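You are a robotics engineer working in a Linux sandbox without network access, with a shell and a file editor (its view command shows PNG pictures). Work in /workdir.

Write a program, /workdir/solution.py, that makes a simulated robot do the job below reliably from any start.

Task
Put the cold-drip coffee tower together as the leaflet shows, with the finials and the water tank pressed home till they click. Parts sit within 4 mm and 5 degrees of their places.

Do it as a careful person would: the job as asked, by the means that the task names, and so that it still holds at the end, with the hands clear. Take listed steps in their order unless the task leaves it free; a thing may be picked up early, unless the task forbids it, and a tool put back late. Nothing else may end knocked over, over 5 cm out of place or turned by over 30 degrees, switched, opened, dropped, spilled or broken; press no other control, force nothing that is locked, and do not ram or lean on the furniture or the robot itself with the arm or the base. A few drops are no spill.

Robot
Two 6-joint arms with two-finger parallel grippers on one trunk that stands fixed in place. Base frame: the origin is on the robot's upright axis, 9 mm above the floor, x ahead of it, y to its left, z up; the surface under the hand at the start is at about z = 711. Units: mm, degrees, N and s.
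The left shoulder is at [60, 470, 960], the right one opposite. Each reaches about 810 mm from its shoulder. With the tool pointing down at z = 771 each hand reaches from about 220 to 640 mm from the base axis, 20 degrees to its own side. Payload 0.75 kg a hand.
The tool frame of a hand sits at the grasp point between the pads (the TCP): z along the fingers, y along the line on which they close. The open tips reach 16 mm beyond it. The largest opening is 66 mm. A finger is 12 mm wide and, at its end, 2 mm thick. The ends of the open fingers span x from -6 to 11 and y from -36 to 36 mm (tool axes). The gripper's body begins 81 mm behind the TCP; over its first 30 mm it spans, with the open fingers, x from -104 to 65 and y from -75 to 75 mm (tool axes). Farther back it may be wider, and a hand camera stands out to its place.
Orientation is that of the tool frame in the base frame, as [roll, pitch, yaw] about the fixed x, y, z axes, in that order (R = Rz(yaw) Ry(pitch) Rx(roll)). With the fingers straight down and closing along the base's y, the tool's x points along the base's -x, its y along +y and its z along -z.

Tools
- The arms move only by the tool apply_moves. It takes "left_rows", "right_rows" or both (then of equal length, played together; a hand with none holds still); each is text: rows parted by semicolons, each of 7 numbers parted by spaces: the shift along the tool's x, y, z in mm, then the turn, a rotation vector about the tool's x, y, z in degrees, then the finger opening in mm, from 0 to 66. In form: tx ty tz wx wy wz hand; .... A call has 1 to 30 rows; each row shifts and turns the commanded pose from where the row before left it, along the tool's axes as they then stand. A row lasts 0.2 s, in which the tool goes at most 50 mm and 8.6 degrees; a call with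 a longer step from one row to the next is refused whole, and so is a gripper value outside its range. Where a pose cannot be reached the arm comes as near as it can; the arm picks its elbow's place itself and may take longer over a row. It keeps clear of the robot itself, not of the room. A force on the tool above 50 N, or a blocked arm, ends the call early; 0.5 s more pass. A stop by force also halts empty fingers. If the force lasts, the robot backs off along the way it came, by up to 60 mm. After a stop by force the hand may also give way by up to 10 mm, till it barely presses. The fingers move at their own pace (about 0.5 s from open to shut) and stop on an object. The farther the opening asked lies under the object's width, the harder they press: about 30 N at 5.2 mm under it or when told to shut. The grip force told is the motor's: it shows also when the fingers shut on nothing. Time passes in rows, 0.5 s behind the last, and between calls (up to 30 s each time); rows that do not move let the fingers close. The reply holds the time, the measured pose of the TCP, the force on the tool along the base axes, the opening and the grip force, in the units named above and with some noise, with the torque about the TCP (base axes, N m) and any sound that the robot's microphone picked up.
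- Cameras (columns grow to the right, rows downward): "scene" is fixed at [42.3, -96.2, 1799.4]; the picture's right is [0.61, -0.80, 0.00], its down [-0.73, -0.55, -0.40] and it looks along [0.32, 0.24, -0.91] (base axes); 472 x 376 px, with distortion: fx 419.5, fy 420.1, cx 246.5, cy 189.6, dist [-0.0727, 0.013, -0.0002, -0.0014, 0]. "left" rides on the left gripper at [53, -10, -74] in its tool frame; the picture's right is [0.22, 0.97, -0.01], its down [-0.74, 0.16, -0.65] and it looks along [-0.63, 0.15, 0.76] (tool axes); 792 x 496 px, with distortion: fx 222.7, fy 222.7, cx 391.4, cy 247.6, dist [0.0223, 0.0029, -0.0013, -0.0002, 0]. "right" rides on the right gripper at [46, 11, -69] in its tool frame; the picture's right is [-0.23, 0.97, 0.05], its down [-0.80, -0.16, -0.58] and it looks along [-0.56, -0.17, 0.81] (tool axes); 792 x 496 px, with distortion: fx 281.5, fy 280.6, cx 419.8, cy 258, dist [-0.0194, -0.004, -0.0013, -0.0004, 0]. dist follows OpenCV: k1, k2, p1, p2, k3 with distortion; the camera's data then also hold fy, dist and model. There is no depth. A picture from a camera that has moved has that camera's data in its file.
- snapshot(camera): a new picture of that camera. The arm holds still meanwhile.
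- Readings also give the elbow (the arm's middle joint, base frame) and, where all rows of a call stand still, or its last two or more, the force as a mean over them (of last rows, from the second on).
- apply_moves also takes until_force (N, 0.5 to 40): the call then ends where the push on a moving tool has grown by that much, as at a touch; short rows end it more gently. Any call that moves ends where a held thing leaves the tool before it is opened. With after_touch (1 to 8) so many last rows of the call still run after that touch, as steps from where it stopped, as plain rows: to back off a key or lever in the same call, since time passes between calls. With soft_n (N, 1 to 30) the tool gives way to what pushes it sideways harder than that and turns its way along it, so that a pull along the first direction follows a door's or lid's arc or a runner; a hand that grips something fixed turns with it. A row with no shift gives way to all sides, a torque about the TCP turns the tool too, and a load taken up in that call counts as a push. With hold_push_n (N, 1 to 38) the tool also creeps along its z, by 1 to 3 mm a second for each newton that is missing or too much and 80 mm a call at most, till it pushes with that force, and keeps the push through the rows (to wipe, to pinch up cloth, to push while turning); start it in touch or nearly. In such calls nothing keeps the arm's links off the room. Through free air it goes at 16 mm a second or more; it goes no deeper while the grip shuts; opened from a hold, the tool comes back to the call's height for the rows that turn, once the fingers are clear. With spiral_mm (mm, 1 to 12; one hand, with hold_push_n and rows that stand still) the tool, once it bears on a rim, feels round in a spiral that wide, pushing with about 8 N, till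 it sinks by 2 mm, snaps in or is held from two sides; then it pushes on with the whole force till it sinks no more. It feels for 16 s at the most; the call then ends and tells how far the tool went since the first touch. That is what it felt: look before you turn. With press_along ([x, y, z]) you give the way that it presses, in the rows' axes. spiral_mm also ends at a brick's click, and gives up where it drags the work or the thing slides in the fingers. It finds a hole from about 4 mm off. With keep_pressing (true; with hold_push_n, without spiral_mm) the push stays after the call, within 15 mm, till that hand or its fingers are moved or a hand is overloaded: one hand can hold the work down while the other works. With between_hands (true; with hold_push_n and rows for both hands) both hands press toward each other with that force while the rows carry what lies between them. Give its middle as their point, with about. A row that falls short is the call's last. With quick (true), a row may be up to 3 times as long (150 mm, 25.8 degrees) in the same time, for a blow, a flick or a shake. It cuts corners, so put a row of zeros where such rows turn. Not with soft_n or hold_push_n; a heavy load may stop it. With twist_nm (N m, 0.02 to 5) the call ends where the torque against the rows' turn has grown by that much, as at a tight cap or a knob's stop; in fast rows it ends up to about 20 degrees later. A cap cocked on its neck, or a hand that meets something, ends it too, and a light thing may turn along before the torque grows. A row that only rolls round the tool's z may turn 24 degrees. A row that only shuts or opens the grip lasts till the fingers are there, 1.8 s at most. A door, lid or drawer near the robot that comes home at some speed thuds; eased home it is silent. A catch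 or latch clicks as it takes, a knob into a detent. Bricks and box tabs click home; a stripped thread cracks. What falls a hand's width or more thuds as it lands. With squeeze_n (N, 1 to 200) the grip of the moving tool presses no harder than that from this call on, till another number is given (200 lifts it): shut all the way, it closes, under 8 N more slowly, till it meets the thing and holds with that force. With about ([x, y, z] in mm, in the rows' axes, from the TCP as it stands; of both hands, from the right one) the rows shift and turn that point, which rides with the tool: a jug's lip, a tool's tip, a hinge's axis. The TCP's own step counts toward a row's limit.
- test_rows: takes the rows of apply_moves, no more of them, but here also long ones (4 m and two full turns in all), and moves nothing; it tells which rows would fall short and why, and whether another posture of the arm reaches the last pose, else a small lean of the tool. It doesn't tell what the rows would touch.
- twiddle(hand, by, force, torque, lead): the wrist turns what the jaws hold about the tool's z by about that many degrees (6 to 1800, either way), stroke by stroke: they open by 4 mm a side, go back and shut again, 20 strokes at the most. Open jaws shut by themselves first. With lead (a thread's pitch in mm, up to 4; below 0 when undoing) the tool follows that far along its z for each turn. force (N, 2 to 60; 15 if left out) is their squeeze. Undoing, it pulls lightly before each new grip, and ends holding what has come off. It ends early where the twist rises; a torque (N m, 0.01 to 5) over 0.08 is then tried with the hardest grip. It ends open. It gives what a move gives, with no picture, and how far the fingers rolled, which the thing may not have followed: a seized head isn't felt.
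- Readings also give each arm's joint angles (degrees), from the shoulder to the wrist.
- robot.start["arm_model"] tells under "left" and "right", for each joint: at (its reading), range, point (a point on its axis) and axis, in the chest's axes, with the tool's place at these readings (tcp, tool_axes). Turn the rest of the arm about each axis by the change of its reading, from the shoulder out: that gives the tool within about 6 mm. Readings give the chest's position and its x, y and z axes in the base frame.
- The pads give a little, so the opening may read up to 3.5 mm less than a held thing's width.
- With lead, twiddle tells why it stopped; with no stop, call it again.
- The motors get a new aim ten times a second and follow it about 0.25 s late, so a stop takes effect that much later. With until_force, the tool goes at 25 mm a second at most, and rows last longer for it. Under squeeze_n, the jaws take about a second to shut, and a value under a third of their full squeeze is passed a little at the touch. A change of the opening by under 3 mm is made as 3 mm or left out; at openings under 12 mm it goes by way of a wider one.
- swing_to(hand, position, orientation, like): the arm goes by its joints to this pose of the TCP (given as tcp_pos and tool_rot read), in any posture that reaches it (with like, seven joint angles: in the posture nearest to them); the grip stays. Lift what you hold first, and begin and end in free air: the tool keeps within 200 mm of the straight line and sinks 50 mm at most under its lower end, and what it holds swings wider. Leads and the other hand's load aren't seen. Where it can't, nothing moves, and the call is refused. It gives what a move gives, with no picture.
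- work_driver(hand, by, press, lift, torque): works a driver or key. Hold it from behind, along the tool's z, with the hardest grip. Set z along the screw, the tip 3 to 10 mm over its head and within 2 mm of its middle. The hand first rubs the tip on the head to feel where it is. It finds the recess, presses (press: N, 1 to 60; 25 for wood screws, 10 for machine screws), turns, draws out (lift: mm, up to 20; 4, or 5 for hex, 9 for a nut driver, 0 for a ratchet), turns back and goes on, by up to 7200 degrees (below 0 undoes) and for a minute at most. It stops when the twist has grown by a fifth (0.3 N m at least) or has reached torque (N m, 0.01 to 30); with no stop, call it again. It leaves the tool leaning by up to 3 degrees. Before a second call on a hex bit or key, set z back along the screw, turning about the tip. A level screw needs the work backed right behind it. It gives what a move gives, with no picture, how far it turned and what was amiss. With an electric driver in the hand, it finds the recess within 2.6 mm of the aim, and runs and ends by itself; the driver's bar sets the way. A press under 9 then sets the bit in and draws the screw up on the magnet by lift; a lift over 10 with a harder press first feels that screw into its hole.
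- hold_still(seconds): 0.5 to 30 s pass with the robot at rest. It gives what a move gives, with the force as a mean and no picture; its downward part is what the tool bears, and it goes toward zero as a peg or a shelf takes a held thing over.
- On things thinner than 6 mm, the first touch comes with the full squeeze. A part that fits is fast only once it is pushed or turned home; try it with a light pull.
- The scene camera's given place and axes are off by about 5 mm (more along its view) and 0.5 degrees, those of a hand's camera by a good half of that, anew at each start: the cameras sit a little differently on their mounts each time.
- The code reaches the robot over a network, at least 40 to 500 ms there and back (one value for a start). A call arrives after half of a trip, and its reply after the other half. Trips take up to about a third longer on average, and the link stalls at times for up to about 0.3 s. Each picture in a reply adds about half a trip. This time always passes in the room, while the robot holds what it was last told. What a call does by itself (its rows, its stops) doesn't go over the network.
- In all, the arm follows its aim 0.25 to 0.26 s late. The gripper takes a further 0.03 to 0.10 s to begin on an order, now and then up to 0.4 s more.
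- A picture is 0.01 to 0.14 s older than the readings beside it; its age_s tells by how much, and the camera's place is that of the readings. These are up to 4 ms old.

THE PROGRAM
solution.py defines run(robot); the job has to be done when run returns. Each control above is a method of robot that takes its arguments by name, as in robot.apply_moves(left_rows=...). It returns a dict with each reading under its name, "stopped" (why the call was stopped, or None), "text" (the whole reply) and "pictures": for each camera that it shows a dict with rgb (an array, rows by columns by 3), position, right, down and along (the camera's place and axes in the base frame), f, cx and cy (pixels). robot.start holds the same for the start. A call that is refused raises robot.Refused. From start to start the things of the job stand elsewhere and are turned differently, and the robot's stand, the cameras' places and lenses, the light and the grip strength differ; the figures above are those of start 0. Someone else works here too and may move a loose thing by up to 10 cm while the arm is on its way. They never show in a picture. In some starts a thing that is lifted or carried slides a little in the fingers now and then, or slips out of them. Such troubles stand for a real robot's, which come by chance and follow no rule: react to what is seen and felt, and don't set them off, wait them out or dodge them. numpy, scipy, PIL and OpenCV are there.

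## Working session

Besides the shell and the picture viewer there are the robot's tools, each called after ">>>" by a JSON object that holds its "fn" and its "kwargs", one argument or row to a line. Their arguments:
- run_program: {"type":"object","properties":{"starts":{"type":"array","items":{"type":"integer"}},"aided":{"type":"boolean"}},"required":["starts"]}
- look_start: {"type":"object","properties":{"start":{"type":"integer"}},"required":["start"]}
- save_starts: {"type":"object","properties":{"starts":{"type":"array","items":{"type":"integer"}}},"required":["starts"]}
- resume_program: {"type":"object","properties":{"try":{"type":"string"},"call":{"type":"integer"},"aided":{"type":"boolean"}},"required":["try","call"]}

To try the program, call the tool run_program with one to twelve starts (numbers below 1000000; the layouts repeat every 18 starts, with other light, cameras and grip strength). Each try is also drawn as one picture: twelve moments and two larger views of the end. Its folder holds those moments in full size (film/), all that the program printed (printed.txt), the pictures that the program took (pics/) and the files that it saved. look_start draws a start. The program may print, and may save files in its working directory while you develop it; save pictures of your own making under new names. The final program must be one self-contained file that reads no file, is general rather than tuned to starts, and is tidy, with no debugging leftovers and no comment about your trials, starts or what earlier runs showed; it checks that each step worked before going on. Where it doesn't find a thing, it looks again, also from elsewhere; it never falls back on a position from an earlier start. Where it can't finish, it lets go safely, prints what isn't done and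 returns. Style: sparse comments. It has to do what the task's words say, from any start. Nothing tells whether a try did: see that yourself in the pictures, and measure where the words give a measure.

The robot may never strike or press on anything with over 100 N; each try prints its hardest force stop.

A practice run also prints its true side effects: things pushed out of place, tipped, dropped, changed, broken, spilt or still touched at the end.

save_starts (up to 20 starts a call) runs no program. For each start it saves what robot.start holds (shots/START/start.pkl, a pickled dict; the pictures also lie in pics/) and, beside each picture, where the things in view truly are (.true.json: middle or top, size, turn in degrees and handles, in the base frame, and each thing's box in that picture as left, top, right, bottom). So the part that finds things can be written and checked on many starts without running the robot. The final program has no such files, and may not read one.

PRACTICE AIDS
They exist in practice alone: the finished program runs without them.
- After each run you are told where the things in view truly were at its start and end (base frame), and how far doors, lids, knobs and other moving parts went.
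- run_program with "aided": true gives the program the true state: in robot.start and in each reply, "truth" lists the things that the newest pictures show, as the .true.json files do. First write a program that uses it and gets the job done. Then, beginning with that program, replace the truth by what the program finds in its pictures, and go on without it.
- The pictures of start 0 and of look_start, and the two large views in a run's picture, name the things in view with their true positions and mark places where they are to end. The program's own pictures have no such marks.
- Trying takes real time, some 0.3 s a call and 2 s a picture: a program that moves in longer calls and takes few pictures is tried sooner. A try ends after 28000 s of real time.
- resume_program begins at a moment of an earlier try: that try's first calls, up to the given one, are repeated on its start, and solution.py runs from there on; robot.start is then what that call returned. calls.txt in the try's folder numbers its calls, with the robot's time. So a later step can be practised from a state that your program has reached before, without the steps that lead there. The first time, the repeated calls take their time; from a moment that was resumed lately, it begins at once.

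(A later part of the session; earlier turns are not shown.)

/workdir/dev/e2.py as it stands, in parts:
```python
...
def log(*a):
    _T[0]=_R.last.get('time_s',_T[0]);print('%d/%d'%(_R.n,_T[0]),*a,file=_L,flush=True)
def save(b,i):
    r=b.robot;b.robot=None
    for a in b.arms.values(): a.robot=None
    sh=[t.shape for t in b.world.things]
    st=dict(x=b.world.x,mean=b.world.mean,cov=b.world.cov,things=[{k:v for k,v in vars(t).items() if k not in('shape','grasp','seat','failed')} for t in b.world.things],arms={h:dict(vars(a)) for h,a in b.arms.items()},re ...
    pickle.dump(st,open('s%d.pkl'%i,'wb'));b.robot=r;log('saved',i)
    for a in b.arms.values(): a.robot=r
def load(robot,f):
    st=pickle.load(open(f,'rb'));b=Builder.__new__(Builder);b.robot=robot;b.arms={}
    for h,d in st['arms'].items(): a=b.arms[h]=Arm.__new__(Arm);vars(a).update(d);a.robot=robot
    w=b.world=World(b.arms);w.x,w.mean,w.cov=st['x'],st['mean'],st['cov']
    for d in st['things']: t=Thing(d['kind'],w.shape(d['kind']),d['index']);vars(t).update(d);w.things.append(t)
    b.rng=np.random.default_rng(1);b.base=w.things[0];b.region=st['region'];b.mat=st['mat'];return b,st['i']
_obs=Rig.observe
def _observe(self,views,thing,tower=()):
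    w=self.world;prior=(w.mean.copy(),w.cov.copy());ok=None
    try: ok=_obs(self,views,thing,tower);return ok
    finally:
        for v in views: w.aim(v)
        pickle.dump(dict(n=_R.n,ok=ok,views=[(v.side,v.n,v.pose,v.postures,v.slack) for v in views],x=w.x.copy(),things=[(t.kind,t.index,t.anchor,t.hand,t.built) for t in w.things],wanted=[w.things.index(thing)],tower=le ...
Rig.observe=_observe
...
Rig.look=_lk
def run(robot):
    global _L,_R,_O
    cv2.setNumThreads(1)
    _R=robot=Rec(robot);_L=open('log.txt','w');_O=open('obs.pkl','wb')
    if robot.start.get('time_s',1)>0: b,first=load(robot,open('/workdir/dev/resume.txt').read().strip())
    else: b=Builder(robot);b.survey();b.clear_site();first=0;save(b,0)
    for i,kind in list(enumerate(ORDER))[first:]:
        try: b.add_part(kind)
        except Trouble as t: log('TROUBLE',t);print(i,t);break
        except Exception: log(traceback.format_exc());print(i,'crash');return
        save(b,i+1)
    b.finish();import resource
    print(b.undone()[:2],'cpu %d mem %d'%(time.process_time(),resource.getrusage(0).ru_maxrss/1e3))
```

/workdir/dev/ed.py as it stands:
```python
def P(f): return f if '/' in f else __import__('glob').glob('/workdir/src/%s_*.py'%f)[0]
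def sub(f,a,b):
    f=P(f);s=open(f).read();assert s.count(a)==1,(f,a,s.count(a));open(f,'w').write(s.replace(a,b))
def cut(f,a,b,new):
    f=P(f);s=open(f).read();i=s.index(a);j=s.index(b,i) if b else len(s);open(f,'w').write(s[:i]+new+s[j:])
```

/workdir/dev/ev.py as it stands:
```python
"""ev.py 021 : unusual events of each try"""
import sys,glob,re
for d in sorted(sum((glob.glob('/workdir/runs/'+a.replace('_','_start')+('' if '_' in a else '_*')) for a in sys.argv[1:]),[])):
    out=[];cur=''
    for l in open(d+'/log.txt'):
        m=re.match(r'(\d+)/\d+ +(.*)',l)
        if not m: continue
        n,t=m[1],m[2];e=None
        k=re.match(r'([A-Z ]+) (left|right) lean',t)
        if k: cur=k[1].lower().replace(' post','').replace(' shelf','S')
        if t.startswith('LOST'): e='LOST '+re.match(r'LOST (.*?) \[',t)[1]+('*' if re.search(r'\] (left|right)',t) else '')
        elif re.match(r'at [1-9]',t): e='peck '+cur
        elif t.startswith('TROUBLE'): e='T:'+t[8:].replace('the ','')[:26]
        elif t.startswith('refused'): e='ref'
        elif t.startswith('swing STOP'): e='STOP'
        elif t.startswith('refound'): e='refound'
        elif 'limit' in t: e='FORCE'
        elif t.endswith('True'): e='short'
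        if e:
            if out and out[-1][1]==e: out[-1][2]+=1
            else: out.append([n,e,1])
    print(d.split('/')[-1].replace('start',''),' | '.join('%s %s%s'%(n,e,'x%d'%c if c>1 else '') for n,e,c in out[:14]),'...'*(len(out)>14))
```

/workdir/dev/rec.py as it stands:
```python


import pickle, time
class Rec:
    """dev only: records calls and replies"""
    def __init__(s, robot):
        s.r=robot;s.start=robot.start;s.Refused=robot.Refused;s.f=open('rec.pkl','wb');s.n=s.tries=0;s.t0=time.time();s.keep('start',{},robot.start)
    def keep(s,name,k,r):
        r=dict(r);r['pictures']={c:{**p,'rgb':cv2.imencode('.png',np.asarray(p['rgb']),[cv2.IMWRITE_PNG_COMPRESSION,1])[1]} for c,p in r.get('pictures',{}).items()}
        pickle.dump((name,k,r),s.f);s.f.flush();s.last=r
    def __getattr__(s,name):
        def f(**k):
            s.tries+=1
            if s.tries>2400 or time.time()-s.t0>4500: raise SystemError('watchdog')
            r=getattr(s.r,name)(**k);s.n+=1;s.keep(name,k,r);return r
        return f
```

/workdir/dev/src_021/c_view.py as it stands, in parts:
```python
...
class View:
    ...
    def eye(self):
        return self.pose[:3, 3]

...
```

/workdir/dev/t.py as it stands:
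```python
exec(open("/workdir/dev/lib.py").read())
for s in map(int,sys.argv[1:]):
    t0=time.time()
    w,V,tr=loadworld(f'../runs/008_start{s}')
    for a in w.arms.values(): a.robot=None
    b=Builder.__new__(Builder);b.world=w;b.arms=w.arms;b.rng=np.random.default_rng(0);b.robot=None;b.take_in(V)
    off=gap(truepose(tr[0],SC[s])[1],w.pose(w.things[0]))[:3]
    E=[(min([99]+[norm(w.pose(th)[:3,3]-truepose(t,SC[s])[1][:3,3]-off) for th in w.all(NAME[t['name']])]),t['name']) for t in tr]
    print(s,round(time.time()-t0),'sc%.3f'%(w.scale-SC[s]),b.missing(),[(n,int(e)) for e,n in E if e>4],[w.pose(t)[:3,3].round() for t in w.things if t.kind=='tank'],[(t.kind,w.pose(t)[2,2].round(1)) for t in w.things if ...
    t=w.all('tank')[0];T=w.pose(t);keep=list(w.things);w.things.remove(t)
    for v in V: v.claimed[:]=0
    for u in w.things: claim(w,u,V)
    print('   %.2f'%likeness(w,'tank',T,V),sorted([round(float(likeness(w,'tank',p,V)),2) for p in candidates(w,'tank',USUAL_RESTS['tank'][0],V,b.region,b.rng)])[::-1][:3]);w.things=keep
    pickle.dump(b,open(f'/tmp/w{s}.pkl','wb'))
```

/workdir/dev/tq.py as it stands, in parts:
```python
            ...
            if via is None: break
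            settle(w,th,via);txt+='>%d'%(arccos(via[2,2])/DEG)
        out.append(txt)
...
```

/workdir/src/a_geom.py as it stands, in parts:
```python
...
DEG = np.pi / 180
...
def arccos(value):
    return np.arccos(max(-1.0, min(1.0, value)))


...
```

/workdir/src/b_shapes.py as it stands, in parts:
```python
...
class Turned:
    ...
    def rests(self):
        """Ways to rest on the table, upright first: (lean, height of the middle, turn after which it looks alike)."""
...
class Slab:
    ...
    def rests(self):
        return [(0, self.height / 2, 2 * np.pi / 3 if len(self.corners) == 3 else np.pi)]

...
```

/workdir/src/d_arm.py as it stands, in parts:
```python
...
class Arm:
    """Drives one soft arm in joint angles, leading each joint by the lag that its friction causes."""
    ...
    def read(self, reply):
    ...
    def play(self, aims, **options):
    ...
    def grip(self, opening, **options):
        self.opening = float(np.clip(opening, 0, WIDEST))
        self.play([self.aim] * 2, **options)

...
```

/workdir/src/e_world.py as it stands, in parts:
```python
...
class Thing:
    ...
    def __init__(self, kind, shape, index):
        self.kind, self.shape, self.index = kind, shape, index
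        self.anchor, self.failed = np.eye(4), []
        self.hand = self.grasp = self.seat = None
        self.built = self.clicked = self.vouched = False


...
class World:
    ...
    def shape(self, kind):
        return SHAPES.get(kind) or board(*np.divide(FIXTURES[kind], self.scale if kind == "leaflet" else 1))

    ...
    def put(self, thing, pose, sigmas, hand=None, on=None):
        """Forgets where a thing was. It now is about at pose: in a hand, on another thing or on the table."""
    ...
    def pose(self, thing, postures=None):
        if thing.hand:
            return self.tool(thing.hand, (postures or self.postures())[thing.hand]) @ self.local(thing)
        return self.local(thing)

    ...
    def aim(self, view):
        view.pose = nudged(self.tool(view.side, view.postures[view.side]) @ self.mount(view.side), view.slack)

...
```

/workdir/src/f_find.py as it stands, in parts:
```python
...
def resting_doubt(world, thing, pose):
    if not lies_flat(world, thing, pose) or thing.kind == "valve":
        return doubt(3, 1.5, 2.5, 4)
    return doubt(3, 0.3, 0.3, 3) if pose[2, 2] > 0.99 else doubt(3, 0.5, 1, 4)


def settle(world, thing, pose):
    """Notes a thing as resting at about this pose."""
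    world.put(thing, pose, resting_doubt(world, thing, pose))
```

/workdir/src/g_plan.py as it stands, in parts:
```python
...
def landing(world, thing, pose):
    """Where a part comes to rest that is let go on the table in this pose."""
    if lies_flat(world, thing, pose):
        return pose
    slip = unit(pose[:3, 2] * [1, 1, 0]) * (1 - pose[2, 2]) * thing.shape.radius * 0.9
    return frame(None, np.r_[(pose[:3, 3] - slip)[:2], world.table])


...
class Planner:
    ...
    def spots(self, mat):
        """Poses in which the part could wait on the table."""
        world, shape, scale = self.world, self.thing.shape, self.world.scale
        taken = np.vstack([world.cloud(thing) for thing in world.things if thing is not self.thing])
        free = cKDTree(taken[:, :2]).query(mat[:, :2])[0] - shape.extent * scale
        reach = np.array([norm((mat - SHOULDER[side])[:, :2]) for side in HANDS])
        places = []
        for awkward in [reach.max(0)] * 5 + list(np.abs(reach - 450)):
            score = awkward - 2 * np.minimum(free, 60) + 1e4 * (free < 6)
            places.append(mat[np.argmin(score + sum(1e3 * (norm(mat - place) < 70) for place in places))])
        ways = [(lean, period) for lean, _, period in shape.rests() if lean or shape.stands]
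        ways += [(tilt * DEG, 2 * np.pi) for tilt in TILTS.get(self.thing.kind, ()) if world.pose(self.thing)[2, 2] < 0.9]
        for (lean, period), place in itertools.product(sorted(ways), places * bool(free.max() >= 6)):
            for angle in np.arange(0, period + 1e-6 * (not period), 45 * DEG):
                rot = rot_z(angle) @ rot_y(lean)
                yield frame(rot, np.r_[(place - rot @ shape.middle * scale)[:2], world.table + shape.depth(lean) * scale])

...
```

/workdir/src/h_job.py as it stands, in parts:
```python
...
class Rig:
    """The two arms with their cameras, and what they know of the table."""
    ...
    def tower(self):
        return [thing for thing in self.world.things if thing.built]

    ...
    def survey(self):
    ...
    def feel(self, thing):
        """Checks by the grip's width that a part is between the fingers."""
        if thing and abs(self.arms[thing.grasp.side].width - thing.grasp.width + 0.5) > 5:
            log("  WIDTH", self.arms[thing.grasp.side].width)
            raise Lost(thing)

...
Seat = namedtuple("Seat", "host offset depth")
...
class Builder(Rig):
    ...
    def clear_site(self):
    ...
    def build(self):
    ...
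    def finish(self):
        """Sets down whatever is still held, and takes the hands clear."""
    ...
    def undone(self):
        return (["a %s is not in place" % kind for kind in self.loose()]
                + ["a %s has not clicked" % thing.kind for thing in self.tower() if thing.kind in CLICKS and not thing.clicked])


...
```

```bash
cd /workdir/dev; python3 - <<'E'
exec(open('/workdir/dev/ed.py').read())
cut('g','        ways = [(lean, period) for','        for (lean, period), place','''        now = arccos(world.pose(self.thing)[2, 2]) * (not self.thing.hand) or self.thing.found_at
        ways = [(lean, period) for lean, _, period in shape.rests()
                if (shape.stands if not lean else 85 * DEG < lean < max(now, np.pi / 2) + 0.1 or abs(lean - now) < 0.1)]
        ways += [(tilt * DEG, 2 * np.pi) for tilt in TILTS.get(self.thing.kind, ()) if now > 0.5]
''')
sub('g','now = arccos(world.pose(self.thing)[2, 2]) * (not self.thing.hand) or self.thing.found_at','now = self.thing.lean')
sub('e','self.anchor, self.failed = np.eye(4), []','self.anchor, self.lean, self.failed = np.eye(4), 0.0, []')
sub('f','''    world.put(thing, pose, resting_doubt(world, thing, pose))
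''','''    world.put(thing, pose, resting_doubt(world, thing, pose))
    thing.lean = arccos(pose[2, 2])
''')
sub('/workdir/dev/tq.py',"settle(w,th,via);txt","settle(w,th,landing(w,th,via));txt")
sub('/workdir/dev/rec.py','s.tries>2400 or time.time()-s.t0>4500','s.tries>3000 or time.time()-s.t0>7000')
sub('/workdir/dev/e2.py',"not in('shape','grasp','seat','failed')} for t in b.world.things]","not in('shape','grasp','seat','failed')}|{'seat':t.seat and t.built and (b.world.things.index(t.seat.host),*t.seat[1:])} for t in b.world.things]")
sub('/workdir/dev/e2.py',"    b.rng=np.random.default_rng(1);b.base=w.things[0]","    for t in w.things: t.seat=t.seat and Seat(w.things[t.seat[0]],*t.seat[1:])\n    b.rng=np.random.default_rng(1);b.base=w.things[0]")
cut('/workdir/dev/e2.py','def run(robot)','','''_adv=Builder.advance;_S={'i':-1}
def _advance(self,kind):
    i=len(self.tower())-1
    if i!=_S['i']: _S['i']=i;save(self,i)
    _adv(self,kind)
Builder.advance=_advance
def run(robot):
    global _L,_R,_O
    cv2.setNumThreads(1)
    _R=robot=Rec(robot);_L=open('log.txt','w');_O=open('obs.pkl','wb')
    try:
        if robot.start.get('time_s',1)>0: b,first=load(robot,open('/workdir/dev/resume.txt').read().strip())
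        else: b=Builder(robot);b.survey();b.clear_site()
        b.build()
    except Trouble as t: log('TROUBLE',t);print(_S['i'],t)
    except Exception: log(traceback.format_exc());print(_S['i'],'crash');return
    b.finish();import resource
    print(b.undone()[:2],'cpu %d mem %d'%(time.process_time(),resource.getrusage(0).ru_maxrss/1e3))
''')
sub('/workdir/dev/e2.py','''        for v in views: w.aim(v)
        pickle.dump(''','''        _dump(self,views,thing,ok,tower,prior)
_exa=Rig.examine
def _examine(self,thing,views):
    ok=_exa(self,thing,views);_dump(self,views,thing,ok,(),None);return ok
Rig.examine=_examine
def _dump(self,views,thing,ok,tower,prior):
        w=self.world
        for v in views: w.aim(v)
        pickle.dump(''')
E
cat > drop.py <<'E'

import os
_J=int(os.getcwd().split('start')[-1]);_RG=np.random.default_rng(_J)
_D={'todo':{i for i in range(19) if (i+_J)%4==0},'armed':None}
def _let_go(arm):
    log('DROP');arm.opening=min(66,arm.width+10);arm.play([arm.aim]*3);arm.grip(0)
_pick=Builder.pick
def _pk(self,thing,grasp,station):
    _pick(self,thing,grasp,station)
    if thing.hand and _S['i'] in _D['todo']:
        _D['todo'].remove(_S['i'])
        if _RG.random()<.35 or thing.kind=='beaker': _let_go(self.arms[grasp.side]);self.feel(thing)
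        else: _D['armed']=grasp.side
Builder.pick=_pk
_swing=Arm.swing
def _sw(self,q):
    if _D['armed']==self.side:
        _D['armed']=None;_swing(self,self.q+(q-self.q)*_RG.uniform(.15,.65));_let_go(self)
    _swing(self,q)
Arm.swing=_sw
E
sed -i "s/elif t.startswith('refused'): e='ref'/elif t.split()[0] in('DROP','PUSH','false','stray'): e=' '.join(t.split()[:1+(t[0] in 'fs')])/; s/out\[:14\]/out[:24]/; s/len(out)>14/len(out)>24/" ev.py
export OMP_NUM_THREADS=1 OPENBLAS_NUM_THREADS=1; (python3 t.py 0 1 2 3 4 5 > /tmp/a.txt 2>&1 &  python3 t.py 6 7 8 9 10 11 > /tmp/b.txt 2>&1; wait); cat /tmp/a.txt /tmp/b.txt | grep -v '^  '
```

```text
0 33 sc-0.005 [] [] [array([394., 523., 743.])] []
1 36 sc-0.004 [] [] [array([548., 472., 749.])] []
2 51 sc-0.007 [] [] [array([458., 289., 769.])] []
3 49 sc-0.005 [] [('drip valve', 33)] [array([579., 470., 741.])] [('valve', np.float64(0.0))]
4 37 sc-0.006 [] [] [array([613., 504., 757.])] []
5 36 sc-0.006 [] [] [array([442., 458., 749.])] []
6 34 sc-0.004 [] [] [array([509., 356., 750.])] []
7 62 sc-0.007 [] [] [array([354., 483., 722.])] []
8 32 sc-0.005 [] [] [array([517., 353., 743.])] []
9 38 sc-0.008 [] [] [array([453., 441., 739.])] []
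10 32 sc-0.005 [] [] [array([527., 420., 753.])] []
11 36 sc-0.006 [] [('coffee beaker', 4)] [array([573., 468., 751.])] []
```

```bash
cd /workdir/dev; export OMP_NUM_THREADS=1 OPENBLAS_NUM_THREADS=1; (python3 tp.py 0 1 2 3 4 5 > /tmp/a.txt 2>&1 &  python3 tp.py 6 7 8 9 10 11 > /tmp/b.txt 2>&1; wait); cat /tmp/a.txt /tmp/b.txt
```

```text
0 36s [428. 188.] cor r20:5> l0:3 | spr l40:9 | fil r50:18 | fil r10:4> l10:3 | fil r50:11 | tak l80:3 | lid r10:1> l20:1
1 19s [407.  19.] tak l90:4
2 23s [ 353. -109.] tak l60:1
3 25s [351.   3.] fif r30u:10 | fil l30u:9 | BLOCK tank 5 | tak l60:1
4 33s [400. 111.] cor r40:11 | vaf l30u:13 | fil r10u:4> l10:4 | fil r40u:9 | tak l100:8
5 41s [410. 162.] cor r30u:6> l10:3 | fif l30:15 | spr r50:9 | fil r30:7> l10:3 | fil r10u:4> l10:3 | tak l50:2 | lid r20:2> l20:1
6 31s [424.  66.] fif r30u:11 | vaf r10u:4> l20:10 | fil r10u:3> l10:4 | tak l80:3
7 26s [477.  19.] cor r20u:8 | vaf r30u:13> l20u:9 | fil r50:15 | tak l50:1
8 22s [336. -22.] tak l60:1
9 31s [398.  14.] PARK finial 10 | tak l50:2
10 21s [323.  43.] tak l80:2
11 19s [352.  70.] fil r40u:12 | fil r30u:9 | tak l80:3
```

```bash
cd /workdir; ls; wc -l src/*; ls runs | tail -20; df -h /workdir | tail -1
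```

```text
dev
pics
runs
shots
solution.py
src
start0
v
   141 src/a_geom.py
   266 src/b_shapes.py
   113 src/c_view.py
   117 src/d_arm.py
   285 src/e_world.py
   291 src/f_find.py
   361 src/g_plan.py
   691 src/h_job.py
  2265 total
016_start8
016_start9
017_start1
017_start2
017_start8
018_start8
020_start1
021_start18
021_start21
021_start22
021_start23
021_start24
021_start25
021_start27
021_start28
022_start8
023_start23
024_start23
025_start18
025_start23
/dev/vda        252G  7.5G   74G  10% /
```

```bash
cd /workdir; cat dev/build.py dev/rec.py dev/e2.py dev/drop.py dev/ev.py
```

```text
import glob,sys
def text(extra=()):
    return ''.join(open(f).read() for f in sorted(glob.glob('/workdir/src/*.py'))+list(extra))
if __name__=='__main__':
    open('/workdir/solution.py','w').write(text(sys.argv[1:]))


import pickle, time
class Rec:
    """dev only: records calls and replies"""
    def __init__(s, robot):
        s.r=robot;s.start=robot.start;s.Refused=robot.Refused;s.f=open('rec.pkl','wb');s.n=s.tries=0;s.t0=time.time();s.keep('start',{},robot.start)
    def keep(s,name,k,r):
        r=dict(r);r['pictures']={c:{**p,'rgb':cv2.imencode('.png',np.asarray(p['rgb']),[cv2.IMWRITE_PNG_COMPRESSION,1])[1]} for c,p in r.get('pictures',{}).items()}
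        pickle.dump((name,k,r),s.f);s.f.flush();s.last=r
    def __getattr__(s,name):
        def f(**k):
            s.tries+=1
            if s.tries>3000 or time.time()-s.t0>7000: raise SystemError('watchdog')
            r=getattr(s.r,name)(**k);s.n+=1;s.keep(name,k,r);return r
        return f

import traceback,glob
np.set_printoptions(precision=1,suppress=True,linewidth=200)
_L=None;_T=[0]
def log(*a):
    _T[0]=_R.last.get('time_s',_T[0]);print('%d/%d'%(_R.n,_T[0]),*a,file=_L,flush=True)
def save(b,i):
    r=b.robot;b.robot=None
    for a in b.arms.values(): a.robot=None
    sh=[t.shape for t in b.world.things]
    st=dict(x=b.world.x,mean=b.world.mean,cov=b.world.cov,things=[{k:v for k,v in vars(t).items() if k not in('shape','grasp','seat','failed')}|{'seat':t.seat and t.built and (b.world.things.index(t.seat.host),*t.seat[1:])} for t in b.world.things],arms={h:dict(vars(a)) for h,a in b.arms.items()},region=b.region,mat=b.mat,n=r.n,i=i)
    pickle.dump(st,open('s%d.pkl'%i,'wb'));b.robot=r;log('saved',i)
    for a in b.arms.values(): a.robot=r
def load(robot,f):
    st=pickle.load(open(f,'rb'));b=Builder.__new__(Builder);b.robot=robot;b.arms={}
    for h,d in st['arms'].items(): a=b.arms[h]=Arm.__new__(Arm);vars(a).update(d);a.robot=robot
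    w=b.world=World(b.arms);w.x,w.mean,w.cov=st['x'],st['mean'],st['cov']
    for d in st['things']: t=Thing(d['kind'],w.shape(d['kind']),d['index']);vars(t).update(d);w.things.append(t)
    for t in w.things: t.seat=t.seat and Seat(w.things[t.seat[0]],*t.seat[1:])
    b.rng=np.random.default_rng(1);b.base=w.things[0];b.region=st['region'];b.mat=st['mat'];return b,st['i']
_obs=Rig.observe
def _observe(self,views,thing,tower=()):
    w=self.world;prior=(w.mean.copy(),w.cov.copy());ok=None
    try: ok=_obs(self,views,thing,tower);return ok
    finally:
        _dump(self,views,thing,ok,tower,prior)
_exa=Rig.examine
def _examine(self,thing,views):
    ok=_exa(self,thing,views);_dump(self,views,thing,ok,(),None);return ok
Rig.examine=_examine
def _dump(self,views,thing,ok,tower,prior):
        w=self.world
        for v in views: w.aim(v)
        pickle.dump(dict(n=_R.n,ok=ok,views=[(v.side,v.n,v.pose,v.postures,v.slack) for v in views],x=w.x.copy(),things=[(t.kind,t.index,t.anchor,t.hand,t.built) for t in w.things],wanted=[w.things.index(thing)],tower=len(tower),prior=prior,mounts={h:a.mount for h,a in self.arms.items()}),_O);_O.flush()
Rig.observe=_observe
_look=Rig.look
def _lk(self,side):
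    v=_look(self,side);v.n=_R.n;return v
Rig.look=_lk
_adv=Builder.advance;_S={'i':-1}
def _advance(self,kind):
    i=len(self.tower())-1
    if i!=_S['i']: _S['i']=i;save(self,i)
    _adv(self,kind)
Builder.advance=_advance
def run(robot):
    global _L,_R,_O
    cv2.setNumThreads(1)
    _R=robot=Rec(robot);_L=open('log.txt','w');_O=open('obs.pkl','wb')
    try:
        if robot.start.get('time_s',1)>0: b,first=load(robot,open('/workdir/dev/resume.txt').read().strip())
        else: b=Builder(robot);b.survey();b.clear_site()
        b.build()
    except Trouble as t: log('TROUBLE',t);print(_S['i'],t)
    except Exception: log(traceback.format_exc());print(_S['i'],'crash');return
    b.finish();import resource
    print(b.undone()[:2],'cpu %d mem %d'%(time.process_time(),resource.getrusage(0).ru_maxrss/1e3))

import os
_J=int(os.getcwd().split('start')[-1]);_RG=np.random.default_rng(_J)
_D={'todo':{i for i in range(19) if (i+_J)%4==0},'armed':None}
def _let_go(arm):
    log('DROP');arm.opening=min(66,arm.width+10);arm.play([arm.aim]*3);arm.grip(0)
_pick=Builder.pick
def _pk(self,thing,grasp,station):
    _pick(self,thing,grasp,station)
    if thing.hand and _S['i'] in _D['todo']:
        _D['todo'].remove(_S['i'])
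        if _RG.random()<.35 or thing.kind=='beaker': _let_go(self.arms[grasp.side]);self.feel(thing)
        else: _D['armed']=grasp.side
Builder.pick=_pk
_swing=Arm.swing
def _sw(self,q):
    if _D['armed']==self.side:
        _D['armed']=None;_swing(self,self.q+(q-self.q)*_RG.uniform(.15,.65));_let_go(self)
    _swing(self,q)
Arm.swing=_sw
"""ev.py 021 : unusual events of each try"""
import sys,glob,re
for d in sorted(sum((glob.glob('/workdir/runs/'+a.replace('_','_start')+('' if '_' in a else '_*')) for a in sys.argv[1:]),[])):
    out=[];cur=''
    for l in open(d+'/log.txt'):
        m=re.match(r'(\d+)/\d+ +(.*)',l)
        if not m: continue
        n,t=m[1],m[2];e=None
        k=re.match(r'([A-Z ]+) (left|right) lean',t)
        if k: cur=k[1].lower().replace(' post','').replace(' shelf','S')
        if t.startswith('LOST'): e='LOST '+re.match(r'LOST (.*?) \[',t)[1]+('*' if re.search(r'\] (left|right)',t) else '')
        elif re.match(r'at [1-9]',t): e='peck '+cur
        elif t.startswith('TROUBLE'): e='T:'+t[8:].replace('the ','')[:26]
        elif t.split()[0] in('DROP','PUSH','false','stray'): e=' '.join(t.split()[:1+(t[0] in 'fs')])
        elif t.startswith('swing STOP'): e='STOP'
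        elif t.startswith('refound'): e='refound'
        elif 'limit' in t: e='FORCE'
        elif t.endswith('True'): e='short'
        if e:
            if out and out[-1][1]==e: out[-1][2]+=1
            else: out.append([n,e,1])
    print(d.split('/')[-1].replace('start',''),' | '.join('%s %s%s'%(n,e,'x%d'%c if c>1 else '') for n,e,c in out[:24]),'...'*(len(out)>24))
```

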